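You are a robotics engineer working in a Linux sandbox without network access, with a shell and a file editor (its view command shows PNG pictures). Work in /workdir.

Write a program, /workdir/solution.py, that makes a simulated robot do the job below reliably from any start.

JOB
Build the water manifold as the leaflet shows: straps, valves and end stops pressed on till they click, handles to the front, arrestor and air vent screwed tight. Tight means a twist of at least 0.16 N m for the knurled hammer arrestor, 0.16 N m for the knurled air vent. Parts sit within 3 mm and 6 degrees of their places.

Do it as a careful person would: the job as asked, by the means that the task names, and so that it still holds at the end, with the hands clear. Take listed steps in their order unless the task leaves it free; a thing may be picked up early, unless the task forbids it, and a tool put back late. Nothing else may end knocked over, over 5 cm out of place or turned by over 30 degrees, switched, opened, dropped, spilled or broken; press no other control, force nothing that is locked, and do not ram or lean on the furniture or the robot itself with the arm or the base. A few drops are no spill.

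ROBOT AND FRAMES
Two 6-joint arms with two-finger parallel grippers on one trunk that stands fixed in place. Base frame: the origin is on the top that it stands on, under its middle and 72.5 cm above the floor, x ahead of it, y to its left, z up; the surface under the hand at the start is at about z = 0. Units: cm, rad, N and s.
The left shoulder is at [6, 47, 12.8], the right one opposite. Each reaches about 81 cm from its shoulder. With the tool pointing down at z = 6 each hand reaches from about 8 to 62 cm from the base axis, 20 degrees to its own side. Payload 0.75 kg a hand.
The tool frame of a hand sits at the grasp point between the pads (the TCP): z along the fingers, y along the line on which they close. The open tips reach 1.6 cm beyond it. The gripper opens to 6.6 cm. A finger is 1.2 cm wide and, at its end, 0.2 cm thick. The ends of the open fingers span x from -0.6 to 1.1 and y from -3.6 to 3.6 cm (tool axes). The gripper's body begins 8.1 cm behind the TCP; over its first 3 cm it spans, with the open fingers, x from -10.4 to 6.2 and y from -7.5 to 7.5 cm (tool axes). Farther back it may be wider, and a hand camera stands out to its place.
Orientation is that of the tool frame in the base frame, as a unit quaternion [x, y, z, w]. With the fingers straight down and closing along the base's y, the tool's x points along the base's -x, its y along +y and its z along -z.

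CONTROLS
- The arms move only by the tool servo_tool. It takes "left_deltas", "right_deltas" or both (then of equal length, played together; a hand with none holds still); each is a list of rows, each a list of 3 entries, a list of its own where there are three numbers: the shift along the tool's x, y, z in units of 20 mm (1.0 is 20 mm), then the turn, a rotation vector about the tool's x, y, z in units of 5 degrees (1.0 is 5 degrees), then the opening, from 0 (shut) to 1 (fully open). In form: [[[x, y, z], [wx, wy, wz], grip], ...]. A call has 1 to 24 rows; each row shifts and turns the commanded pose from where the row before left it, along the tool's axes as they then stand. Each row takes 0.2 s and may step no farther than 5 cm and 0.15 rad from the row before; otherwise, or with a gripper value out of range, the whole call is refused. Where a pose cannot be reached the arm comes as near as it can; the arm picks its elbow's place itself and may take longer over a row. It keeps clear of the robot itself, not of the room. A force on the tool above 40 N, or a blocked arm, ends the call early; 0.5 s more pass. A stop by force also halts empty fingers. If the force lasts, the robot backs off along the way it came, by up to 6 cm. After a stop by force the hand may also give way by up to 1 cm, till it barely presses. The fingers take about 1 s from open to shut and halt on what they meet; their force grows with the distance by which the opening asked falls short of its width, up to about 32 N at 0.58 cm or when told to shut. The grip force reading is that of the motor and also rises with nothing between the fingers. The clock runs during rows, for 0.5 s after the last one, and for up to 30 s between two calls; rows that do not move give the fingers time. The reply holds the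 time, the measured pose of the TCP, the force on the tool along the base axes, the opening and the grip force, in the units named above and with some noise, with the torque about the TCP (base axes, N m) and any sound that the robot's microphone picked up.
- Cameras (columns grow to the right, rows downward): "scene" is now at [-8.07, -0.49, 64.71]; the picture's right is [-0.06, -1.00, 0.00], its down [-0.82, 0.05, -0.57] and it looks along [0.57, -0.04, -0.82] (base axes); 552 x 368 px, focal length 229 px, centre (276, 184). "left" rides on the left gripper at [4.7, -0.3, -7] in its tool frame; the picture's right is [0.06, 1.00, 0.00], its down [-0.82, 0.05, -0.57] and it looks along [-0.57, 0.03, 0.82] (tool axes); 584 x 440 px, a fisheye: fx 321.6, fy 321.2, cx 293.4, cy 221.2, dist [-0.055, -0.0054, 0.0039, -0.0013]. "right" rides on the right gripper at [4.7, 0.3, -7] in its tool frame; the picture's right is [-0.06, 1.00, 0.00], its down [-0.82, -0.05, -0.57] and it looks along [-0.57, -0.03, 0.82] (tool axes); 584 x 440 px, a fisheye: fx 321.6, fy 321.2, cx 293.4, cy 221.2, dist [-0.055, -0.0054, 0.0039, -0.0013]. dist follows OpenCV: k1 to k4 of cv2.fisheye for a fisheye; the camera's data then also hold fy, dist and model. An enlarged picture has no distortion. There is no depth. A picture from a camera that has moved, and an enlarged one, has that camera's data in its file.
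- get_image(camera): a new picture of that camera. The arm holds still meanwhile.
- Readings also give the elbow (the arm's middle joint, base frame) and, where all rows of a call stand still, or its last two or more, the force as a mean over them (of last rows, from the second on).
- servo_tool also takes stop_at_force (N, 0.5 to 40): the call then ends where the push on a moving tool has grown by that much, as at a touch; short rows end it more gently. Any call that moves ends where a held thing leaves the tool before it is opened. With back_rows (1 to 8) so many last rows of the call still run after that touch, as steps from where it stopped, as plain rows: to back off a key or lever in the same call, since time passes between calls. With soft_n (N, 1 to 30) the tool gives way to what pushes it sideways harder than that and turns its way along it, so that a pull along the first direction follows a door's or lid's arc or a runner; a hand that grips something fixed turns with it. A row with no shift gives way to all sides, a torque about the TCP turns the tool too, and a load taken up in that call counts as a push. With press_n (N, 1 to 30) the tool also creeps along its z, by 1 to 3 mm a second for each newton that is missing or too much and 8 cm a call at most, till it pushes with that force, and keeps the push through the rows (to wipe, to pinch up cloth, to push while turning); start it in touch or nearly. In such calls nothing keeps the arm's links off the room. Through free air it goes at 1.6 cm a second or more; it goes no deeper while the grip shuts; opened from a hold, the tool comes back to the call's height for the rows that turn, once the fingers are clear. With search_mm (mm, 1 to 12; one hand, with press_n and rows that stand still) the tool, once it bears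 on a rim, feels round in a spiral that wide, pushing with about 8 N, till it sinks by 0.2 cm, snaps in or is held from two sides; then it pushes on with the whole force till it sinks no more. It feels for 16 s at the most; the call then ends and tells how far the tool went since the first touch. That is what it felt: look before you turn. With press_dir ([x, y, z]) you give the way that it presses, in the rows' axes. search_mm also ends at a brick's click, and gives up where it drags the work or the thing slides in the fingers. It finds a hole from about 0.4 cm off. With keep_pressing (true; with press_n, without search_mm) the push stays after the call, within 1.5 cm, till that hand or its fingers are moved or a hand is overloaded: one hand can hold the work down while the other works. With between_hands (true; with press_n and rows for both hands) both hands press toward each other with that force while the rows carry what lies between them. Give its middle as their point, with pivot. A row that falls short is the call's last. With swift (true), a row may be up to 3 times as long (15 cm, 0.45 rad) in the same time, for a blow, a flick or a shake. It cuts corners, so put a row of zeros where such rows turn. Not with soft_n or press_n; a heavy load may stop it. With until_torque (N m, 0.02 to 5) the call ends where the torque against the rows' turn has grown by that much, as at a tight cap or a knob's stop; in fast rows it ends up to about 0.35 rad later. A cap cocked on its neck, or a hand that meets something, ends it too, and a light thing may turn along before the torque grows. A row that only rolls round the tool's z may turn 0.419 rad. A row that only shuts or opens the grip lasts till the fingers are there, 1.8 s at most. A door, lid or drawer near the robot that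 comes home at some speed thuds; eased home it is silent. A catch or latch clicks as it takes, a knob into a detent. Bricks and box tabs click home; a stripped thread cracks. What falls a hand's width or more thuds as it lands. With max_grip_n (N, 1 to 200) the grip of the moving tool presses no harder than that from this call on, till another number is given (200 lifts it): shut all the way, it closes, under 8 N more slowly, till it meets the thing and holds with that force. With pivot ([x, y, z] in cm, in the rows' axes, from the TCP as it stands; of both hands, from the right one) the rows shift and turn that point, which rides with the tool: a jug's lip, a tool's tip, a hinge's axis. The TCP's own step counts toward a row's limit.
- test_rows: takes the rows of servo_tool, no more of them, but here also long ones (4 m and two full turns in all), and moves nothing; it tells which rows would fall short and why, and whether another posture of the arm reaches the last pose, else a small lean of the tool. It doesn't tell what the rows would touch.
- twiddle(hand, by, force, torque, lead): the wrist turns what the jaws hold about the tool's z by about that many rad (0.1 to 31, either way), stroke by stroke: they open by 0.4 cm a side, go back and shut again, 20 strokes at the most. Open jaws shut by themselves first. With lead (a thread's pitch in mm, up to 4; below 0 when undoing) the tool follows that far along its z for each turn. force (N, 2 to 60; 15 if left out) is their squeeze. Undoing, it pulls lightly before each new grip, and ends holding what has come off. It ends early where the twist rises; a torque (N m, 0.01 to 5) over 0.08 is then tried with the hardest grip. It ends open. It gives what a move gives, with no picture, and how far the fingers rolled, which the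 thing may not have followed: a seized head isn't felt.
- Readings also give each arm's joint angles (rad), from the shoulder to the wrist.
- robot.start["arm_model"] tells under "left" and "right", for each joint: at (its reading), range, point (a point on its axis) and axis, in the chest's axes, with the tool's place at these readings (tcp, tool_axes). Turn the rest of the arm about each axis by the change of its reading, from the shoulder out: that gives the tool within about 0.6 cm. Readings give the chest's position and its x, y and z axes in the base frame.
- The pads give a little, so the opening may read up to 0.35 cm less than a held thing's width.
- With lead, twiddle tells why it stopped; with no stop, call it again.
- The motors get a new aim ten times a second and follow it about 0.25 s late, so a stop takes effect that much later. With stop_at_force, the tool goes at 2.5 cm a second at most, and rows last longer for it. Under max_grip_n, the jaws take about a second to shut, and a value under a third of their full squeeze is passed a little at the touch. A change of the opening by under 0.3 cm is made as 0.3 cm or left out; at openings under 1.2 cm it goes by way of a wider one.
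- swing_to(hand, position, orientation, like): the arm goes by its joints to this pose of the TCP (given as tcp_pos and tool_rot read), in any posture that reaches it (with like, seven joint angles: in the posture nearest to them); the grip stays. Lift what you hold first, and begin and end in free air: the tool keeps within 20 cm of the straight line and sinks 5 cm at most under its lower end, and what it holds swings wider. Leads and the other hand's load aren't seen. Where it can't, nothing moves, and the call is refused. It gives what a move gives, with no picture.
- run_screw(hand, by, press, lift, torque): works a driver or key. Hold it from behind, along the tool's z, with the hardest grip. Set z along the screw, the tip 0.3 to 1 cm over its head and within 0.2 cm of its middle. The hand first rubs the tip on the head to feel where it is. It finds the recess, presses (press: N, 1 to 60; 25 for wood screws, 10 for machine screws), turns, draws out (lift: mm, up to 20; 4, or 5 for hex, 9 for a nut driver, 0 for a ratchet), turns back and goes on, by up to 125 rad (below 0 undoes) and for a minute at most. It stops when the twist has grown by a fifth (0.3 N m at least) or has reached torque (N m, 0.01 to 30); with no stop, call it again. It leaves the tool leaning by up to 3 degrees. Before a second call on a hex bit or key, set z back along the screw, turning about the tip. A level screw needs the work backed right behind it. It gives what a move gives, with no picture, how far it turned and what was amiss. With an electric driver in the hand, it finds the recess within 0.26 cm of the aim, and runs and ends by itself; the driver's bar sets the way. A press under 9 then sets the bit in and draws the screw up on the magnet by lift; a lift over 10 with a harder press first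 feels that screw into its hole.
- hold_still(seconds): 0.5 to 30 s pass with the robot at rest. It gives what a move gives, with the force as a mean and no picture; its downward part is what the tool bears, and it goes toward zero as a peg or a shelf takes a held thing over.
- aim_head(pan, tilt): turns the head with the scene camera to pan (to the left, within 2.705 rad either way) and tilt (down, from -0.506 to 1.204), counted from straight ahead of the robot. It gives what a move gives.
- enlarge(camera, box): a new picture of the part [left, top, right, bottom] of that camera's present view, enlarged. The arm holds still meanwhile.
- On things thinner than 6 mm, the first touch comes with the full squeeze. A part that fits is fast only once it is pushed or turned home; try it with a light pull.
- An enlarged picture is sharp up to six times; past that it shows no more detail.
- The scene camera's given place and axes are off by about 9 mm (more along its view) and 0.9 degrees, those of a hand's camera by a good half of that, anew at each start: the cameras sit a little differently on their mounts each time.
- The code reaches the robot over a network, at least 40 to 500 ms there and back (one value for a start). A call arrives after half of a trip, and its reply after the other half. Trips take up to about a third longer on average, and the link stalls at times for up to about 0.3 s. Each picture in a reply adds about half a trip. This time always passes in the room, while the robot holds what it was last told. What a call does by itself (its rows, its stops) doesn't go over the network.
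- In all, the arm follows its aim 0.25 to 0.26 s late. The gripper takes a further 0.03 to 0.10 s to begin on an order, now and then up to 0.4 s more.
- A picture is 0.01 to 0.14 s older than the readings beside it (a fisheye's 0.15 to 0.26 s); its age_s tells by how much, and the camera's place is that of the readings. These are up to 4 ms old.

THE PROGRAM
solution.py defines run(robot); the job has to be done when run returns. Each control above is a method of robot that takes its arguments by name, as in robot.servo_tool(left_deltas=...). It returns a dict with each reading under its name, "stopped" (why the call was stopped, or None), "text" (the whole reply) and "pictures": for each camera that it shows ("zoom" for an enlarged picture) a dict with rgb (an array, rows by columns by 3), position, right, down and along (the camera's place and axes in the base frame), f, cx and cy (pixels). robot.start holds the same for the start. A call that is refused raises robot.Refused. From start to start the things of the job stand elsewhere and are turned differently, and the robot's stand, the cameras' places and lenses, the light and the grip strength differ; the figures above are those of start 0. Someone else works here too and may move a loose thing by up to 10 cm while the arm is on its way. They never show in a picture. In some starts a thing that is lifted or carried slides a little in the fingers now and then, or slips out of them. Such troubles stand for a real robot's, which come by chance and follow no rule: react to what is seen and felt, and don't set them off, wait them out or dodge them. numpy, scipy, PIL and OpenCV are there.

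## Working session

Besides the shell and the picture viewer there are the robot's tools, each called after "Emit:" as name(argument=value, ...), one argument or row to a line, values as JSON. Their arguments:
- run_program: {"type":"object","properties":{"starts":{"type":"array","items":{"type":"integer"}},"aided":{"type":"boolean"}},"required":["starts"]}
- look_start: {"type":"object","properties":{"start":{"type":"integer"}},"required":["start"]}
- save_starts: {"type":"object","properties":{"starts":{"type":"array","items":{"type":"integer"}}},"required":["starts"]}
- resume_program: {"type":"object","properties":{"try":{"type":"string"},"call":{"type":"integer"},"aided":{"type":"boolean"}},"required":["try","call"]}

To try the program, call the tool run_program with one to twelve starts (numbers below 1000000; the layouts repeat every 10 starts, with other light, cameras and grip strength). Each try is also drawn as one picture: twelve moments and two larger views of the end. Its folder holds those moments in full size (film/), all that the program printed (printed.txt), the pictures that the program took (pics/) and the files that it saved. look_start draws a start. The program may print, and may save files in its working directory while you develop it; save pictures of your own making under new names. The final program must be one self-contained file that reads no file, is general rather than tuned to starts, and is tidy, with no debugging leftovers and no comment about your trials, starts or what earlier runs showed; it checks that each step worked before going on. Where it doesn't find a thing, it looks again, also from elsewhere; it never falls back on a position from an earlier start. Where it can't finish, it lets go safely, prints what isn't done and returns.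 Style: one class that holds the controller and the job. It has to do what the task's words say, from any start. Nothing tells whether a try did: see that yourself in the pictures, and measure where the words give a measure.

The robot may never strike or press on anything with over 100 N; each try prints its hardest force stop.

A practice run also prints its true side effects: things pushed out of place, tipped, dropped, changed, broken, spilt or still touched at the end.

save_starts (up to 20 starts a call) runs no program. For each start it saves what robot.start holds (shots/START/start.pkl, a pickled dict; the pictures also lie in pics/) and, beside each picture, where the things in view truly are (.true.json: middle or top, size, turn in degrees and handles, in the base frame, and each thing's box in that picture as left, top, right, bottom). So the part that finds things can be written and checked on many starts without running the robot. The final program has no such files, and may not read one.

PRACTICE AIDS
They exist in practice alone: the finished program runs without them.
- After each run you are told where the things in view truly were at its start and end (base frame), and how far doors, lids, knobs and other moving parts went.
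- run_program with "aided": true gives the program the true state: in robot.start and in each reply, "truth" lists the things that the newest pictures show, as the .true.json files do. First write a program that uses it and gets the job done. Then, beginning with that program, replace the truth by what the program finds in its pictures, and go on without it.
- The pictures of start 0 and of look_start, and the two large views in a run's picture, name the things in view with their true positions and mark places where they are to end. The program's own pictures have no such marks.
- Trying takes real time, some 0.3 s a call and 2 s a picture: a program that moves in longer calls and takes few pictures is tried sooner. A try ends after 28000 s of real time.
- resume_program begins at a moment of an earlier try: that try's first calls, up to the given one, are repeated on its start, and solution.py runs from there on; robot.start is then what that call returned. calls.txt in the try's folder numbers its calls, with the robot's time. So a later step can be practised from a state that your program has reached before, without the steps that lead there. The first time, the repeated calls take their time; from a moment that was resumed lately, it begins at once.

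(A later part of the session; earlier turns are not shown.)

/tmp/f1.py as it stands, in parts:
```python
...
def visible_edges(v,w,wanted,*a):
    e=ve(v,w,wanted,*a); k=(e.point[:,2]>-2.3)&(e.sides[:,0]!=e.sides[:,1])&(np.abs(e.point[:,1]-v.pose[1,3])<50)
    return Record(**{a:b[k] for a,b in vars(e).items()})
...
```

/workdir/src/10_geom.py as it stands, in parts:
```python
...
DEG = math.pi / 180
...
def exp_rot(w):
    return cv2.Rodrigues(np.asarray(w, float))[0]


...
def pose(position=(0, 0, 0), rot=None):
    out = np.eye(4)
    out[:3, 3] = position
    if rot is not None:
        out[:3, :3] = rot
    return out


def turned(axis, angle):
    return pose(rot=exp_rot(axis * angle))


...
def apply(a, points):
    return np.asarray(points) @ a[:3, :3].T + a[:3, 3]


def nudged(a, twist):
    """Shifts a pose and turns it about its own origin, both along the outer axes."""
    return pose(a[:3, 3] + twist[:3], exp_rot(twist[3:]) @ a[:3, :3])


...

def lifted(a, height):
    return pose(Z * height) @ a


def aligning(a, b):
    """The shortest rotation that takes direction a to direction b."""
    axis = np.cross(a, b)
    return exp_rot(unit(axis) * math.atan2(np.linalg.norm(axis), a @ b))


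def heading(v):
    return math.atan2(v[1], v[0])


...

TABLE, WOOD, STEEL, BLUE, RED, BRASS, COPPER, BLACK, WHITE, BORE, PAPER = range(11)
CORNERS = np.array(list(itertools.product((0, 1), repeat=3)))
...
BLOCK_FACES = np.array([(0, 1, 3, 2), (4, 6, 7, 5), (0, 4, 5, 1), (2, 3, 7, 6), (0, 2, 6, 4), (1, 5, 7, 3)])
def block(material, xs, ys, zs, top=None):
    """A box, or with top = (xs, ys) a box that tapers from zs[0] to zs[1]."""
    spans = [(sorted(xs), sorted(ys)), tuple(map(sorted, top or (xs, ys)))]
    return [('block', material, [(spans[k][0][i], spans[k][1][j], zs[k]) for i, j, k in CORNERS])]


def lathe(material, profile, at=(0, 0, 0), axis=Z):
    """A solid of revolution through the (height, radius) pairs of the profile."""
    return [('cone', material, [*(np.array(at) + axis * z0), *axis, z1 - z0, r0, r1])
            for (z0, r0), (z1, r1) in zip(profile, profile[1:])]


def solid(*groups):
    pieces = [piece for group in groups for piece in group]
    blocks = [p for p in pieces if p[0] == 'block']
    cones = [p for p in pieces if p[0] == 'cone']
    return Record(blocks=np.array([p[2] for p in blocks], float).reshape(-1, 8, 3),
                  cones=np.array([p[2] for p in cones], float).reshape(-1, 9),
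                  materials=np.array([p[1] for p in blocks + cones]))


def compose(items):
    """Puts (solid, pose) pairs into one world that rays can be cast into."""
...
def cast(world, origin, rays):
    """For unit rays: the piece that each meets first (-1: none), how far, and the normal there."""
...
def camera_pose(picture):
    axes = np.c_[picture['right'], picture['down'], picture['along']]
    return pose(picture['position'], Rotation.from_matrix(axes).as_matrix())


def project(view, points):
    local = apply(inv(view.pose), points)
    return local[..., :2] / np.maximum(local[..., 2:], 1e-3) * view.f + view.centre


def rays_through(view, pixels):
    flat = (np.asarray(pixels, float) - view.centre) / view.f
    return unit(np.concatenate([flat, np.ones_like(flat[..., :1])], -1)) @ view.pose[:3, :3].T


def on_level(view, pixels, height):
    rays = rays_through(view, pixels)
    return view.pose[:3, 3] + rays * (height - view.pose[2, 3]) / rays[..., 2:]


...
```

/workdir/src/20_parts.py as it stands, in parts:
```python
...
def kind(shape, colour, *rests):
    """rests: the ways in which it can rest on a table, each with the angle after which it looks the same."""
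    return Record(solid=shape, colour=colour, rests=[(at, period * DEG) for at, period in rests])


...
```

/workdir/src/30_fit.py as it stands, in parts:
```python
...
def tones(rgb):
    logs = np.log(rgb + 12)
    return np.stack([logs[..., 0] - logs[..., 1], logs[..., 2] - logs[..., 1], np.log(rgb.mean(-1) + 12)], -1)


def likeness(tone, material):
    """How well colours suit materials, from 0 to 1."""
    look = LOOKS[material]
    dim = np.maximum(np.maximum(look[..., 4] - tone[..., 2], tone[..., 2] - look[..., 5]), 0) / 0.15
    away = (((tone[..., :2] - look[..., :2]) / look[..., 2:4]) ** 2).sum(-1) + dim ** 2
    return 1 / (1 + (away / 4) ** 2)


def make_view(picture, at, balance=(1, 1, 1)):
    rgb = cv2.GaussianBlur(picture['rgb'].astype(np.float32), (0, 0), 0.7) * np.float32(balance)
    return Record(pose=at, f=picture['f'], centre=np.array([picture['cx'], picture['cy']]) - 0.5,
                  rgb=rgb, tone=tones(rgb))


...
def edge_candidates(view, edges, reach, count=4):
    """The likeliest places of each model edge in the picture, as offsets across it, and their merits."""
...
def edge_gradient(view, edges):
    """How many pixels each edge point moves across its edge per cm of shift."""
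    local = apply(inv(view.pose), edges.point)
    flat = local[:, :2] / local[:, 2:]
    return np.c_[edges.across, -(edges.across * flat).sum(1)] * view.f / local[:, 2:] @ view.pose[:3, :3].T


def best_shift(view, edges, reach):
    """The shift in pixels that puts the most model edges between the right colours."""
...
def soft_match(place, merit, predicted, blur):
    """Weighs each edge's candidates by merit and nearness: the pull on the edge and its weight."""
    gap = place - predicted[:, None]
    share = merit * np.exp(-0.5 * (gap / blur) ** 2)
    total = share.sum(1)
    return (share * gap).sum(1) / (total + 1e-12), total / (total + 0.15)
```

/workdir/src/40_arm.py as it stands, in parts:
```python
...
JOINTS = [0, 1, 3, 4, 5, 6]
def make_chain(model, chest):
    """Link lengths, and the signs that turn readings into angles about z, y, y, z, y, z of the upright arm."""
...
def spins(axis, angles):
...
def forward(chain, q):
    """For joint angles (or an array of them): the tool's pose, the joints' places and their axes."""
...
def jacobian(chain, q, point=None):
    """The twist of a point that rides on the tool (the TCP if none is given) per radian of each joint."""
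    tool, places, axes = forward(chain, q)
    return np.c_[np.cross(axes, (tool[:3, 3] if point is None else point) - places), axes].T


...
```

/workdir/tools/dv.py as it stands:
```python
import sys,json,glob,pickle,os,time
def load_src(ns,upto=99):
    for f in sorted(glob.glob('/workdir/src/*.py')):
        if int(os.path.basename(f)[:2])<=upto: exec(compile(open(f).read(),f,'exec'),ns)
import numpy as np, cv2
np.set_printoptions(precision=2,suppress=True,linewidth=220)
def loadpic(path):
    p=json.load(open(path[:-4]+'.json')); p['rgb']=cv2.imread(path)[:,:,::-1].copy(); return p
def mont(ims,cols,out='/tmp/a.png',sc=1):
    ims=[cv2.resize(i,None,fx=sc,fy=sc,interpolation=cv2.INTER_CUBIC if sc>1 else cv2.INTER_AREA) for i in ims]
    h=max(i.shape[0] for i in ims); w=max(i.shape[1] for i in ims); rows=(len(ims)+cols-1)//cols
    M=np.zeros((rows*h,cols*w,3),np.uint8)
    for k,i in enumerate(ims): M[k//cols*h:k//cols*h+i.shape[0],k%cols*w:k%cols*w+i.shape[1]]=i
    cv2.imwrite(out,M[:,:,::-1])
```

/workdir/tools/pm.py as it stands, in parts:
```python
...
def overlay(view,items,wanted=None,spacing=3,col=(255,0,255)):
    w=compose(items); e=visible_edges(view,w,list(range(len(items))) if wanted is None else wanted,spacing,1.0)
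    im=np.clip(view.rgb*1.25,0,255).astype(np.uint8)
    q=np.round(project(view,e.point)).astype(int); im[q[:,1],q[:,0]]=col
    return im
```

View /tmp/a.png

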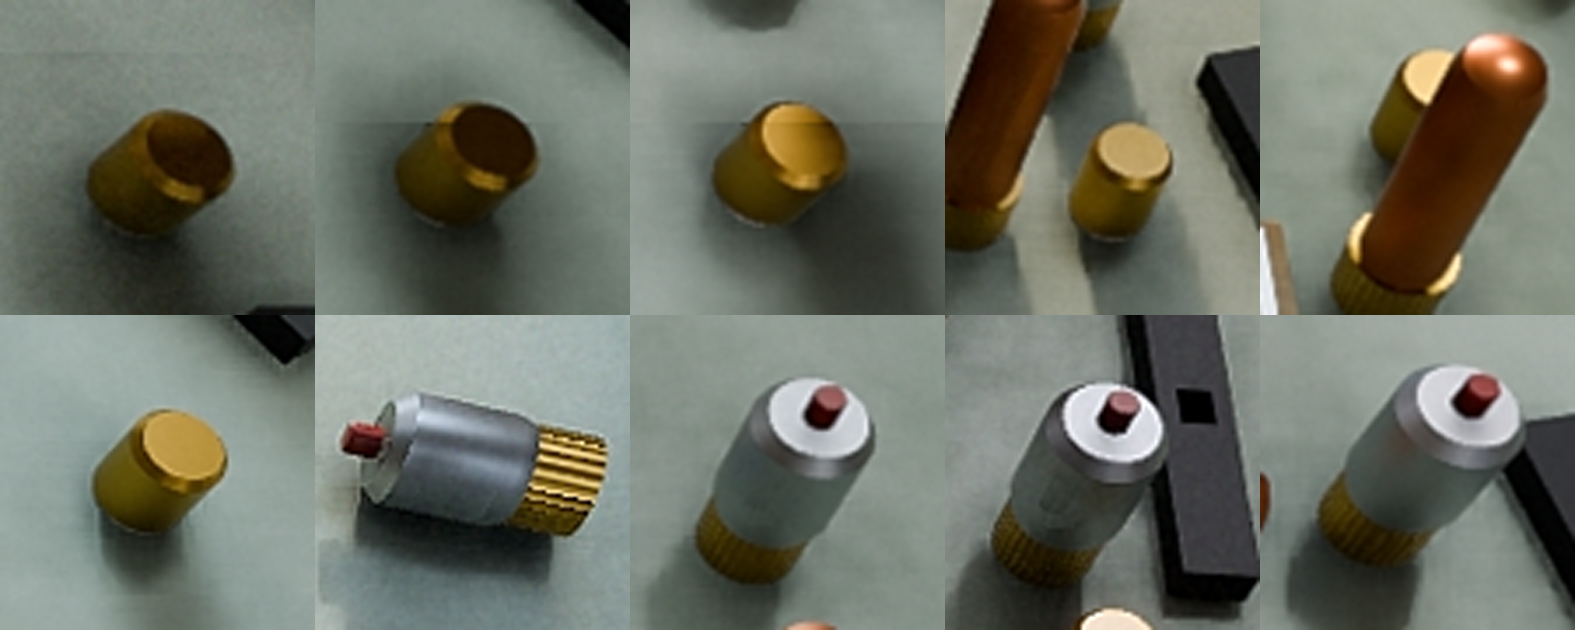

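```bash
cd /workdir && python3 - <<'E'
s=open('src/10_geom.py').read()
s=s.replace("TABLE, WOOD, STEEL, BLUE, RED, BRASS, COPPER, BLACK, WHITE, BORE, PAPER = range(11)","OPAQUE, TABLE, WOOD, STEEL, BLUE, RED, BRASS, COPPER, BLACK, WHITE, BORE, PAPER = range(-1, 11)")
s=s.replace('''def lifted(a, height):''','''def adjoint(a):
    """Takes a twist in the frame of pose a to a twist about the outer origin."""
    rot = a[:3, :3]
    return np.block([[rot, np.cross(a[:3, 3], rot.T).T], [np.zeros((3, 3)), rot]])


def lifted(a, height):''')
open('src/10_geom.py','w').write(s)
E
cat > src/35_search.py <<'E'


# ---------------------------------------------------------------- searching a picture for parts

def mosaic(whole, tiles, f=720):
    """One sharp picture out of a camera's whole picture and enlarged parts of it."""
    scale = f / whole['f']
    size = tuple(int(n * scale) for n in whole['rgb'].shape[1::-1])
    centre = np.array([whole['cx'], whole['cy']]) * scale

    def spread_out(picture, layer):
        zoom = f / picture['f']
        shift = centre - 0.5 - zoom * (np.array([picture['cx'], picture['cy']]) - 0.5)
        return cv2.warpAffine(layer.astype(np.float32), np.c_[np.eye(2) * zoom, shift], size, flags=cv2.INTER_CUBIC)

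    rough = spread_out(whole, whole['rgb'])
    sharp = rough.copy()
    for tile in tiles:
        rgb = spread_out(tile, tile['rgb'])
        inside = cv2.erode(spread_out(tile, np.ones(tile['rgb'].shape[:2])), np.ones((5, 5))) > 0.5
        sharp[inside] = rgb[inside] * rough[inside].mean() / rgb[inside].mean()
    return dict(whole, rgb=np.clip(sharp, 0, 255), f=f, cx=centre[0], cy=centre[1])


def make_canvas(view, items, grain=0.22):
    """A coarse copy of a view that records how well the things placed so far explain each pixel."""
    origin = view.pose[:3, 3]
    scale = min(1.0, 1.2 * origin[2] / grain / view.f)
    rgb = cv2.resize(view.rgb, None, fx=scale, fy=scale, interpolation=cv2.INTER_AREA)
    canvas = Record(pose=view.pose, f=view.f * scale, centre=(view.centre + 0.5) * scale - 0.5, rgb=rgb, grain=grain)
    tone = tones(rgb)
    canvas.like = np.stack([likeness(tone, material) for material in range(PAPER + 1)], -1)
    canvas.like[..., PAPER] = printed(rgb, grain)
    canvas.rays = rays_through(canvas, np.stack(np.meshgrid(*map(np.arange, rgb.shape[1::-1])), -1))
    canvas.depth, canvas.material = np.full(rgb.shape[:2], 500.0), np.full(rgb.shape[:2], TABLE)
    canvas.explained = canvas.like[..., TABLE].copy()
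    for shape, at in items:
        paint(canvas, shape, at)
    return canvas


def printed(rgb, grain):
    """How much each place looks like fine dark print on a light sheet."""
    grey = rgb.mean(2)
    sheet = cv2.morphologyEx(grey, cv2.MORPH_CLOSE, np.ones((5, 5)))
    ink = np.clip((sheet - grey) / (sheet + 20) - 0.05, 0, 0.15)
    return np.clip(cv2.GaussianBlur(ink, (0, 0), 1.2 / grain) * 30, 0, 1)


def stamp(canvas, shape, at, most=None):
    """The pixels that a solid covers (about `most` of them): rows, columns, materials, depths, and their area."""
    corners = project(canvas, apply(at, shape.bounds))
    low = np.maximum(corners.min(0), 0).astype(int)
    high = np.minimum(corners.max(0) + 2, canvas.depth.shape[::-1]).astype(int)
    step = 1 if most is None else 1 + int(math.sqrt(np.maximum(high - low, 0).prod() / most))
    cols, rows = (a.ravel() for a in np.meshgrid(*(np.arange(a, b, step) for a, b in zip(low, high))))
    world = compose([(shape, at)])
    met, far, _ = cast(world, canvas.pose[:3, 3], canvas.rays[rows, cols])
    hit = met >= 0
    return rows[hit], cols[hit], world.material[met[hit]], far[hit], step * step


def paint(canvas, shape, at):
    rows, cols, material, far, _ = stamp(canvas, shape, at)
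    front = far < canvas.depth[rows, cols]
    rows, cols, material = rows[front], cols[front], material[front]
    canvas.depth[rows, cols], canvas.material[rows, cols] = far[front], material
    canvas.explained[rows, cols] = np.where(material == OPAQUE, 1, canvas.like[rows, cols, material])


def gains(canvas, rows, cols, material, far):
    """How much better pixels would be explained by these materials, and whether they would show."""
    shows = (rows >= 0) & (rows < canvas.depth.shape[0]) & (cols >= 0) & (cols < canvas.depth.shape[1])
    rows, cols = rows * shows, cols * shows
    shows &= far < canvas.depth[rows, cols]
    return (canvas.like[rows, cols, material] - canvas.explained[rows, cols]) * shows, shows


def appraise(canvas, shape, at):
    """The gain in square cm from putting a solid there, how well its colours fit, and how much of it shows."""
    rows, cols, material, far, area = stamp(canvas, shape, at, 4000)
    gain, shows = gains(canvas, rows, cols, material, far)
    if not shows.any():
        return Record(gain=0.0, fit=0.0, shown=0.0)
    return Record(gain=(gain * (far / canvas.f) ** 2).sum() * area, shown=shows.mean(),
                  fit=canvas.like[rows, cols, material][shows].mean())


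def climb(canvas, shape, at, step):
    """Slides and turns a solid on its level for as long as that gains anything."""
    size = np.linalg.norm(np.ptp(apply(at, shape.bounds)[:, :2], axis=0)) / 2
    best = appraise(canvas, shape, at).gain
    while step > 0.09:
        before = best
        for twist in np.diag([1, 1, 0, 0, 0, 1 / size])[[0, 1, 5]] * step:
            for tried in (nudged(at, twist), nudged(at, -twist)):
                gain = appraise(canvas, shape, tried).gain
                if gain > best:
                    at, best = tried, gain
                    break
        if best == before:
            step /= 2
    return at


def seeds(canvas, kind, count, allowed):
    """Pixels in the middle of unexplained patches of a kind's colour."""
    size = np.ptp(kind.solid.bounds, axis=0)
    blur = np.clip(np.median(size) / 3, 0.6, 4) / canvas.grain
    spare = cv2.GaussianBlur(np.maximum(canvas.like[..., kind.colour] - canvas.explained, 0), (0, 0), blur) * allowed
    found = []
    while len(found) < count and spare.max() > 0.12:
        found.append(np.array(np.unravel_index(spare.argmax(), spare.shape)[::-1]))
        cv2.circle(spare, found[-1].tolist(), int(max(size.max() / 4, 1.8) / canvas.grain), 0, -1)
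    return found


def proposals(canvas, kind, seed, level, keep=2):
    """The best few poses in which a kind of part could rest on a level around a pixel."""
    size = np.ptp(kind.solid.bounds, axis=0).max()
    steps = np.unique(np.round(np.linspace(-1, 1, 15) * max(size * 0.45, 2) / canvas.grain).astype(int))
    shifts = np.stack(np.meshgrid(steps, steps), -1).reshape(-1, 2)
    scored = []
    for rest, period in kind.rests:
        for yaw in np.arange(0, period + 1e-3, np.clip(3 / size, 0.12, 0.5)):
            at = turned(Z, yaw) @ rest
            middle = apply(at, kind.solid.bounds.mean(0))
            at = pose(on_level(canvas, seed, level + middle[2]) - middle) @ at
            rows, cols, material, far, area = stamp(canvas, kind.solid, at, 900)
            gain = gains(canvas, rows + shifts[:, 1:], cols + shifts[:, :1], material, far)[0].sum(1) * area
            ends = on_level(canvas, [seed, seed + shifts[gain.argmax()]], level + middle[2])
            scored.append((gain.max(), pose(ends[1] - ends[0]) @ at, id(rest)))
    scored.sort(key=lambda item: -item[0])
    firsts = {rest: item for item in scored[::-1] for rest in item[2:]}
    chosen = sorted(firsts.values(), key=lambda item: -item[0])[:keep]
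    out = []
    for gain, at, _ in chosen:
        if gain > 0.6 * chosen[0][0]:
            at = climb(canvas, kind.solid, at, np.clip(size / 25, 0.2, 0.8))
            middle = apply(at, kind.solid.bounds.mean(0))
            out += [at, pose(middle) @ turned(Z, math.pi) @ pose(-middle) @ at]
    return out
E
python3 - <<'E'
s=open('/workdir/src/10_geom.py').read()
s=s.replace('''    return Record(blocks=np.array([p[2] for p in blocks], float).reshape(-1, 8, 3),
                  cones=np.array([p[2] for p in cones], float).reshape(-1, 9),
                  materials=np.array([p[1] for p in blocks + cones]))
''','''    shape = Record(blocks=np.array([p[2] for p in blocks], float).reshape(-1, 8, 3),
                   cones=np.array([p[2] for p in cones], float).reshape(-1, 9),
                   materials=np.array([p[1] for p in blocks + cones]))
    shape.skin = skin(shape)
    shape.bounds = np.where(CORNERS, shape.skin.max(0), shape.skin.min(0))
    return shape


def skin(shape, spacing=0.7):
    """Points all over the surface of a solid."""
    def fractions(length):
        return np.linspace(0, 1, 2 + int(length / spacing))[:, None]

    points = []
    for a, b, c, d in shape.blocks[:, BLOCK_FACES].reshape(-1, 4, 3):
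        u, v = fractions(np.linalg.norm(b - a)), fractions(np.linalg.norm(d - a))[:, None]
        points.append((a + (b - a) * u) * (1 - v) + (d + (c - d) * u) * v)
    for *frame, length, r0, r1 in shape.cones:
        turn, v = fractions(2 * math.pi * max(r0, r1)) * 2 * math.pi, fractions(length)[:, None]
        ring = (X * np.cos(turn) + Y * np.sin(turn)) @ aligning(Z, np.array(frame[3:])).T
        points.append(frame[:3] + v * length * frame[3:] + ring * (r0 + (r1 - r0) * v))
    points = np.concatenate([p.reshape(-1, 3) for p in points])
    return points[np.unique(np.round(points / (spacing / 2)), axis=0, return_index=True)[1]]
''')
open('/workdir/src/10_geom.py','w').write(s)
E
cat > /tmp/s2.py <<'E'
import sys; sys.path.insert(0,'/workdir/tools')
from dv import *
load_src(globals(),40)
from pm import overlay
import pm; pm.__dict__.update({k:v for k,v in globals().items() if k not in('overlay',)})
ims=[]
for k in map(int,sys.argv[1:]):
    L=pickle.load(open(f'runs/009_start{k}/log.pkl','rb'))['log']; t0=time.time()
    m=mosaic(L[0]['pic'],[l['pic'] for l in L[1:5]]); v=make_view(m,camera_pose(m))
    fixed=[(solid(lathe(OPAQUE,[(0,11),(3,11)]),lathe(OPAQUE,[(3,6),(18,6)])),pose((6,s*47,0))) for s in (1,-1)]+[(solid(lathe(OPAQUE,[(0,5.8),(8,5.5)]),block(OPAQUE,(-4,3),(-3,3),(8,50),((-14,-9),(-3,3)))),pose())]
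    cv=make_canvas(v,fixed); g=on_level(cv,np.stack(np.meshgrid(*map(np.arange,cv.rgb.shape[1::-1])),-1),2)
    allowed=(g[...,0]>-12)&(g[...,0]<66)&(np.abs(g[...,1])<52)
    items=[];print(k,'prep',round(time.time()-t0,1))
    for group in ({'board':1},{'blue bar':1,'red bar':1,'rack':1},{'leaflet':1},{'blue valve':4,'red valve':2,'arrestor':1,'vent':1,'strap':2,'end stop':2}):
      need=dict(group)
      for rnd in range(3):
        t0=time.time(); C=[]
        for n,c in need.items():
            if c>0:
                K=KINDS[n]
                for sd in seeds(cv,K,c+2 if K.colour!=BRASS else sum(b for a,b in need.items() if KINDS[a].colour==BRASS)+1,allowed): C+=[(n,at) for at in proposals(cv,K,sd,0)]
        while C:
            A=[appraise(cv,KINDS[n].solid,at) for n,at in C]; i=int(np.argmax([a.gain for a in A])); n,at=C[i]; a=A[i]
            if a.gain<1 : break
            if a.fit<0.45: C.pop(i); continue
            print('  ',n,at[:3,3],round(heading(at[:3,0])/DEG),'up',at[2,2].round(1),'gain',round(a.gain,1),'fit',round(a.fit,2),'shown',round(a.shown,2),'next',round(max([b.gain for b,c in zip(A,C) if c[0]==n and b is not a]+[0]),1))
            paint(cv,KINDS[n].solid,at); items.append((KINDS[n].solid,at)); need[n]-=1; C=[c for j,c in enumerate(C) if j!=i and need[c[0]]>0]
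            if n=='rack':
                for h in HOLES:
                    b=max(('blue pipe','red pipe'),key=lambda n:appraise(cv,KINDS[n].solid,at@h).gain); paint(cv,KINDS[b].solid,at@h); items.append((KINDS[b].solid,at@h))
        print('  time',round(time.time()-t0,1),{a:b for a,b in need.items() if b})
        if not any(need.values()): break
    c=v.centre.astype(int); ims.append(overlay(v,items)[max(c[1]-450,0):c[1]+300,c[0]-480:c[0]+480])
mont(ims,2,sc=0.9)
E
python3 /tmp/s2.py 11 13
```

```text
11 prep 1.1
   board [29.35 -5.97  0.  ] -91 up 1.0 gain 306.0 fit 0.81 shown 1.0 next 302.9
  time 1.6 {}
   red bar [42.39 -6.35 -0.  ] -90 up 1.0 gain 105.7 fit 0.83 shown 1.0 next 105.5
   blue bar [46.22 -0.84  1.28] -90 up 0.0 gain 103.1 fit 0.81 shown 0.96 next 102.8
   rack [43.36 22.52 -0.  ] 94 up 1.0 gain 86.5 fit 0.64 shown 1.0 next 86.5
  time 5.4 {}
   leaflet [ 59.93 -11.68   0.  ] -64 up 1.0 gain 495.5 fit 0.89 shown 1.0 next 445.5
  time 1.2 {}
   strap [ -7.24 -48.11   0.  ] 22 up 1.0 gain 66.2 fit 0.98 shown 0.99 next 66.2
   strap [-6.89 46.35  0.  ] 16 up 1.0 gain 57.8 fit 0.99 shown 1.0 next 57.8
   arrestor [ 45.67 -28.93   0.  ] 0 up 1.0 gain 26.0 fit 0.87 shown 1.0 next 25.9
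   blue valve [15.43 24.44  1.35] 138 up 0.0 gain 18.8 fit 0.91 shown 1.0 next 18.7
   red valve [ 25.64 -28.87   0.  ] -65 up 1.0 gain 13.6 fit 0.85 shown 1.0 next 12.3
   red valve [ 13.56 -25.62  -0.  ] -62 up 1.0 gain 12.3 fit 0.87 shown 1.0 next 8.5
   blue valve [28.75 20.63  0.  ] -107 up 1.0 gain 11.5 fit 0.87 shown 1.0 next 10.5
   blue valve [22.37 18.69  0.  ] -100 up 1.0 gain 10.5 fit 0.87 shown 1.0 next 0.9
   end stop [ 38.14 -30.82   0.  ] 180 up 1.0 gain 5.9 fit 0.69 shown 1.0 next 5.9
   end stop [14.9  14.66  0.  ] 180 up 1.0 gain 4.1 fit 0.62 shown 1.0 next 4.1
  time 5.6 {'blue valve': 1, 'vent': 1}
   vent [ -9.51 -48.74  -0.  ] 0 up 1.0 gain 16.0 fit 0.72 shown 0.96 next 16.0
  time 0.7 {'blue valve': 1}
  time 0.1 {'blue valve': 1}
13 prep 1.1
   board [28.06 -4.56  0.  ] -89 up 1.0 gain 411.2 fit 0.92 shown 1.0 next 411.2
  time 1.0 {}
   red bar [41.11 -3.29 -0.  ] -94 up 1.0 gain 112.3 fit 0.9 shown 1.0 next 112.2
   blue bar [46.98 -4.98 -0.  ] -90 up 1.0 gain 107.6 fit 0.85 shown 0.99 next 105.7
   rack [49.4 24.5 -0. ] 90 up 1.0 gain 91.7 fit 0.65 shown 1.0 next 91.7
  time 3.6 {}
   leaflet [63.94  1.52 -0.  ] -160 up 1.0 gain 200.1 fit 0.84 shown 0.99 next 178.2
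  time 0.8 {}
   strap [ -8.5  -47.93   0.  ] 40 up 1.0 gain 72.9 fit 0.99 shown 0.96 next 72.9
   strap [ -7.99 -44.28   0.  ] 105 up 1.0 gain 45.7 fit 0.97 shown 0.7 next 45.7
   arrestor [ 35.18 -27.1    0.  ] 180 up 1.0 gain 25.1 fit 0.91 shown 1.0 next 25.1
   blue valve [10.25 17.88  1.35] 151 up 0.0 gain 20.0 fit 0.89 shown 1.0 next 20.0
   red valve [ 18.73 -36.41   0.  ] -100 up 1.0 gain 17.9 fit 0.89 shown 1.0 next 12.7
   blue valve [35.49 20.34  0.  ] -115 up 1.0 gain 14.4 fit 0.92 shown 1.0 next 10.9
   red valve [  8.2  -22.46   0.  ] -65 up 1.0 gain 12.7 fit 0.89 shown 1.0 next 4.6
   vent [-13.16  24.47   1.8 ] -96 up 0.0 gain 12.3 fit 0.77 shown 1.0 next 12.2
   end stop [ 23.91 -32.09   0.  ] 180 up 1.0 gain 8.8 fit 0.8 shown 1.0 next 8.8
   end stop [24.1  29.12  1.35] -135 up 0.0 gain 6.0 fit 0.63 shown 1.0 next 5.9
  time 4.6 {'blue valve': 2}
   blue valve [ 57.65 -21.89   1.35] 178 up 0.0 gain 11.3 fit 0.6 shown 1.0 next 11.3
   blue valve [ 56.91 -20.64   0.  ] 141 up 1.0 gain 4.7 fit 0.53 shown 0.94 next 2.9
  time 0.4 {}
```

View /tmp/a.png

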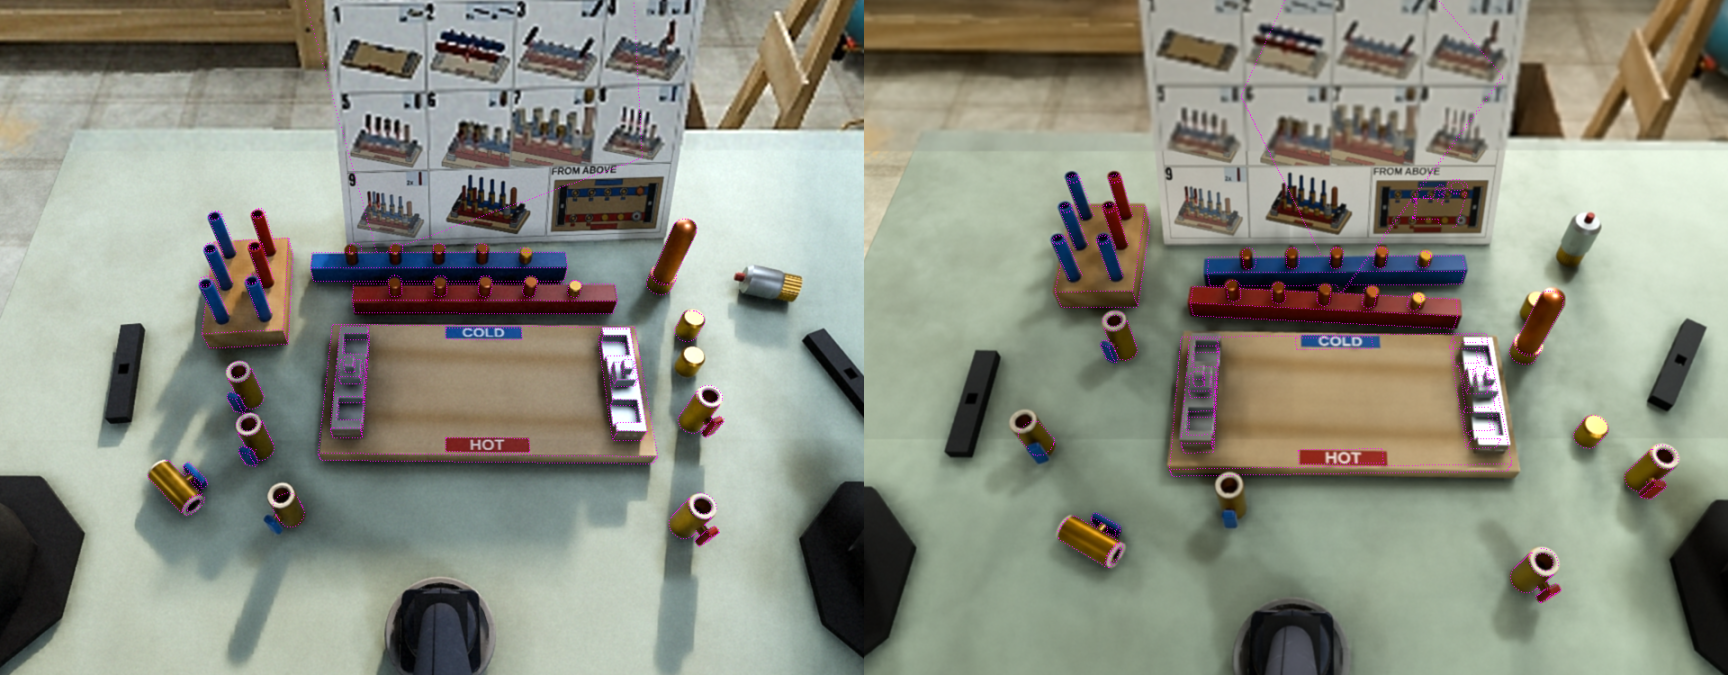

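```bash
cd /workdir && python3 - <<'E'
s=open('src/40_arm.py').read()
s+='''

# ---------------------------------------------------------------- the robot's own shape

def finger_solid(side):
    """The wedge at the end is exact and can be matched; the frame behind it is only enclosed."""
    return solid(block(BLACK, (-1.53, 1.7), (side * 0.39, side * 2.0), (-2.5, 1.6), ((-0.11, 0.89), (0, side * 0.16))),
                 block(OPAQUE, (-2.4, 3.5), (side * 0.2, side * 2.7), (-5.5, -2.45),
                       ((-1.6, 1.85), (side * 0.3, side * 2.1))),
                 block(OPAQUE, (-2.7, 3.5), (side * 0.2, side * 2.7), (-8.1, -5.5)))


FINGERS = {side: finger_solid(side) for side in (1, -1)}
PALM = solid(block(OPAQUE, (-2.7, 2.7), (-7.5, 7.5), (-11.6, -8.1)), block(OPAQUE, (-4.2, 4.2), (-4.2, 4.2), (-24, -10)),
             block(OPAQUE, (-11.2, -3), (-2.6, 2.6), (-15.2, -9.8)))
LENS = solid(block(OPAQUE, (2.7, 6.3), (-1.4, 1.4), (-9, -6.7)))
UPPER_ARM = solid(block(OPAQUE, (-4, 4), (-5, 5), (-4, 33)), block(OPAQUE, (-4, 10), (-5, 5), (25, 34)))
FOREARM = solid(block(OPAQUE, (-4.2, 4.2), (-4.2, 4.2), (-4, 33)))
PEDESTAL = solid(lathe(OPAQUE, [(0, 11), (2.5, 11), (6, 6.5), (17, 6.5)]))
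MAST = solid(lathe(OPAQUE, [(0, 5.8), (2, 5.8), (9, 4)]), block(OPAQUE, (-3.5, 3), (-2.8, 2.8), (6, 56), ((-13, -8.5), (-2.8, 2.8))))


def arm_shape(chain, q, width):
    """The solids of an arm in a posture, with their poses: the fingers first."""
    tool, places, _ = forward(chain, q)
    return [*[(shape, tool @ pose(Y * side * width / 2)) for side, shape in FINGERS.items()], (PALM, tool), (LENS, tool),
            (UPPER_ARM, pose(places[1], spins('z', q[0]) @ spins('y', q[1]))),
            (FOREARM, pose(places[2], spins('z', q[0]) @ spins('y', q[1] + q[2])))]
'''
open('src/40_arm.py','w').write(s)
E
cat > src/50_belief.py <<'E'


# ---------------------------------------------------------------- what is believed about the scene
# Parts, cameras and hands form a tree of bodies. One covariance matrix covers the errors of all
# their poses and of the arms' readings, and every picture updates them together.

ARM_OFFSET, ARM_SLACK, ARM_FLEX, ARM_STAND = slice(0, 6), slice(6, 12), slice(12, 18), slice(18, 21)
SLACK = np.array([2, 2.5, 3, 4, 4, 4]) * 1e-3
ARM_DOUBT = np.r_[[0.035] * 6, SLACK, 1e-4, 0.015, 0.015, 0.015, 0.015, 1e-4, [0.15] * 3]


def add_body(belief, doubt, **fields):
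    size = len(belief.cov)
    belief.cov = np.pad(belief.cov, (0, len(doubt)))
    belief.cov[size:, size:] = np.diag(np.square(doubt))
    belief.bodies.append(Record(**{'parent': None, 'chain': None, **fields}, slot=slice(size, size + len(doubt))))
    return belief.bodies[-1]


def located(body):
    if body.chain:
        return pose(body.error[ARM_STAND]) @ forward(body.chain, true_angles(body, body.q))[0]
    return body.local if body.parent is None else located(body.parent) @ body.local


def leverage(chain, q):
    """How much the hand's weight loads each joint, about 1 at a middle reach."""
    return jacobian(chain, q, apply(forward(chain, q)[0], -10 * Z))[2] / -30


def true_angles(arm, q):
    return q + arm.error[ARM_OFFSET] + arm.error[ARM_SLACK] + arm.error[ARM_FLEX] * leverage(arm.chain, q)


def sensitivity(belief, body):
    """How a body moves, as a twist about the origin, with each entry of the state."""
    out = np.zeros((6, len(belief.cov))) if body.parent is None else sensitivity(belief, body.parent)
    if body.chain:
        rates = jacobian(body.chain, true_angles(body, body.q), np.zeros(3))
        out[:, body.slot] = np.c_[rates, rates, rates * leverage(body.chain, body.q), np.eye(6, 3)]
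    elif body.slot.stop > body.slot.start:
        out[:, body.slot] = adjoint(located(body))
    return out


def correct(belief, change):
    for body in belief.bodies:
        mine = change[body.slot]
        if body.chain:
            body.error = body.error + mine
        elif mine.any():
            body.local = body.local @ pose(mine[:3], exp_rot(mine[3:]))


def loosen(belief, body, doubt, axes=np.eye(3)):
    """Adds doubt about a body's pose: three shifts and three turns along the given axes."""
    spin = np.kron(np.eye(2), located(body)[:3, :3].T @ axes)
    belief.cov[body.slot, body.slot] += spin @ np.diag(np.square(doubt)) @ spin.T


def attach(belief, body, parent, at, doubt, axes=np.eye(3)):
    """Starts afresh with a body at a pose, riding on a parent (None: on the table)."""
    body.parent, body.local = parent, at if parent is None else inv(located(parent)) @ at
    belief.cov[body.slot], belief.cov[:, body.slot] = 0, 0
    loosen(belief, body, doubt, axes)


def arm_moved(belief, arm, q):
    """Takes in new joint readings; what was learnt about the joints' slack fades with the way gone."""
    keep = math.exp(-np.linalg.norm(q - arm.q) / 0.8)
    slack = np.arange(arm.slot.start, arm.slot.stop)[ARM_SLACK]
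    arm.q = q
    arm.error[ARM_SLACK] *= keep
    belief.cov[slack] *= keep
    belief.cov[:, slack] *= keep
    belief.cov[slack, slack] += (1 - keep ** 2) * SLACK ** 2


def edge_model(belief, view, camera, shown, others, wanted):
    """The edges of the wanted bodies in a view, and how many pixels they move with each entry of the state."""
    view.pose = located(camera)
    world = compose([(body.solid, located(body)) for body in shown] + others)
    edges = visible_edges(view, world, [k for k, body in enumerate(shown) if any(body is w for w in wanted)])
    gradient = edge_gradient(view, edges)
    twists = np.c_[gradient, np.cross(edges.point, gradient)]
    edges.rates = np.zeros((len(twists), len(belief.cov)))
    of_camera = sensitivity(belief, camera)
    for k in np.unique(edges.owner):
        edges.rates[edges.owner == k] = twists[edges.owner == k] @ (sensitivity(belief, shown[k]) - of_camera)
    return edges


def posterior(cov, rates, weight, target):
    """The change of state, and the gain matrix, that best brings rates @ change to the target."""
    used = np.flatnonzero(np.abs(rates).max(0, initial=0) > 1e-6)
    rates = rates[:, used]
    information = (rates.T * weight) @ rates
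    gain = cov[:, used] @ np.linalg.inv(np.eye(len(used)) + information @ cov[np.ix_(used, used)])
    return gain @ (rates.T @ (weight * target)), cov - gain @ information @ cov[used]


def register(belief, view, camera, shown, others, wanted, rough=()):
    """Matches the wanted bodies to a view and corrects the belief. The groups of bodies in `rough` are first
    sought by their colours alone. Returns, for each shown body, how many edge points show and the share matched."""
    total, hints = np.zeros(len(belief.cov)), []
    for group in rough:
        edges = edge_model(belief, view, camera, shown, others, group)
        if len(edges.point) > 10:
            doubt = np.sqrt(((edges.rates @ belief.cov) * edges.rates).sum(1))
            shift = best_shift(view, edges, int(np.clip(3.5 * np.percentile(doubt, 80), 9, 120)))
            hints.append((edges.rates, np.full(len(doubt), 0.3 / len(doubt)), edges.across @ shift + edges.rates @ total))
            change = posterior(belief.cov, *map(np.concatenate, zip(*hints)))[0]
            correct(belief, change - total)
            total = change
    reach = None
    while reach is None or reach > 4:
        edges = edge_model(belief, view, camera, shown, others, wanted)
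        if not len(edges.point):
            correct(belief, -total)
            return np.zeros((2, len(shown)))
        doubt = np.sqrt(np.maximum(((edges.rates @ belief.cov) * edges.rates).sum(1), 0))
        reach = int(np.clip(3 * np.percentile(doubt, 97), 7, 30) if reach is None else max(reach * 0.5, 4))
        place, merit = edge_candidates(view, edges, reach)
        change = total
        for blur in np.geomspace(reach / 2, max(reach / 5, 1), 5):
            blur = np.clip(1.5 * doubt, 1, blur)[:, None]
            pull, weight = soft_match(place, merit, edges.rates @ (change - total), blur)
            change, cov = posterior(belief.cov, edges.rates, weight * edges.weight / (1.5 + blur[:, 0]) ** 2,
                                    pull + edges.rates @ change)
        matched = soft_match(place, merit, edges.rates @ (change - total), 1.5)[1]
        correct(belief, change - total)
        total = change
    belief.cov = (cov + cov.T) / 2
    count = np.bincount(edges.owner, edges.weight, len(shown))
    return np.array([count, np.bincount(edges.owner, edges.weight * matched, len(shown)) / np.maximum(count, 1)])
E
cat > /tmp/s3.py <<'E'
import sys; sys.path.insert(0,'/workdir/tools')
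from dv import *
load_src(globals(),50)
from pm import overlay
import pm; pm.__dict__.update({k:v for k,v in globals().items() if k not in('overlay',)})
ims=[]
for k in (11,15):
    D=pickle.load(open(f'runs/009_start{k}/log.pkl','rb')); L=D['log']
    p=L[0]['pic']; p=mosaic(p,[],500); v=make_view(p,camera_pose(p)); items=[(MAST,pose())]
    for h in('left','right'):
        ch=make_chain(D['model'][h],np.array([0,0,12.8])); q=np.array(L[0]['r'][h+'_joint angles'])[JOINTS]*ch.sign
        items+=arm_shape(ch,q,6.6)+[(PEDESTAL,pose(ch.shoulder*(1,1,0)))]
        print(q,forward(ch,q)[0][:3,3],L[0]['r'][h+'_tcp_pos'],ch.limits.T)
    w=compose(items); px=np.stack(np.meshgrid(*map(np.arange,v.rgb.shape[1::-1])),-1)
    m=np.array([cast(w,v.pose[:3,3],rays_through(v,r))[0] for r in px]); e=(m!=np.roll(m,1,0))|(m!=np.roll(m,1,1))
    im=np.clip(v.rgb*1.3+20,0,255).astype(np.uint8); im[e]=(255,0,255); ims.append(im)
mont(ims,2,sc=0.75)
E
python3 /tmp/s3.py
```

```text
[ 0.11 -0.28  1.69 -0.01  1.76  0.12] [32.21 49.88 28.11] [32.23, 49.9, 28.05] [[-3.05 -1.82  0.03 -3.05 -1.83 -3.05]
 [ 3.05  1.22  3.11  3.05  2.2   3.05]]
[-0.11 -0.29  1.7  -0.    1.76 -0.12] [ 32.09 -49.87  28.09] [32.16, -49.89, 28.09] [[-3.05 -1.82  0.03 -3.05 -1.83 -3.05]
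 [ 3.05  1.22  3.11  3.05  2.2   3.05]]
[ 0.12 -0.3   1.71 -0.    1.75  0.12] [31.92 49.99 28.01] [31.94, 49.98, 28.02] [[-3.05 -1.82  0.03 -3.05 -1.83 -3.05]
 [ 3.05  1.22  3.11  3.05  2.2   3.05]]
[-0.11 -0.28  1.7   0.    1.75 -0.12] [ 32.25 -49.95  27.98] [32.28, -49.9, 28.0] [[-3.05 -1.82  0.03 -3.05 -1.83 -3.05]
 [ 3.05  1.22  3.11  3.05  2.2   3.05]]
```

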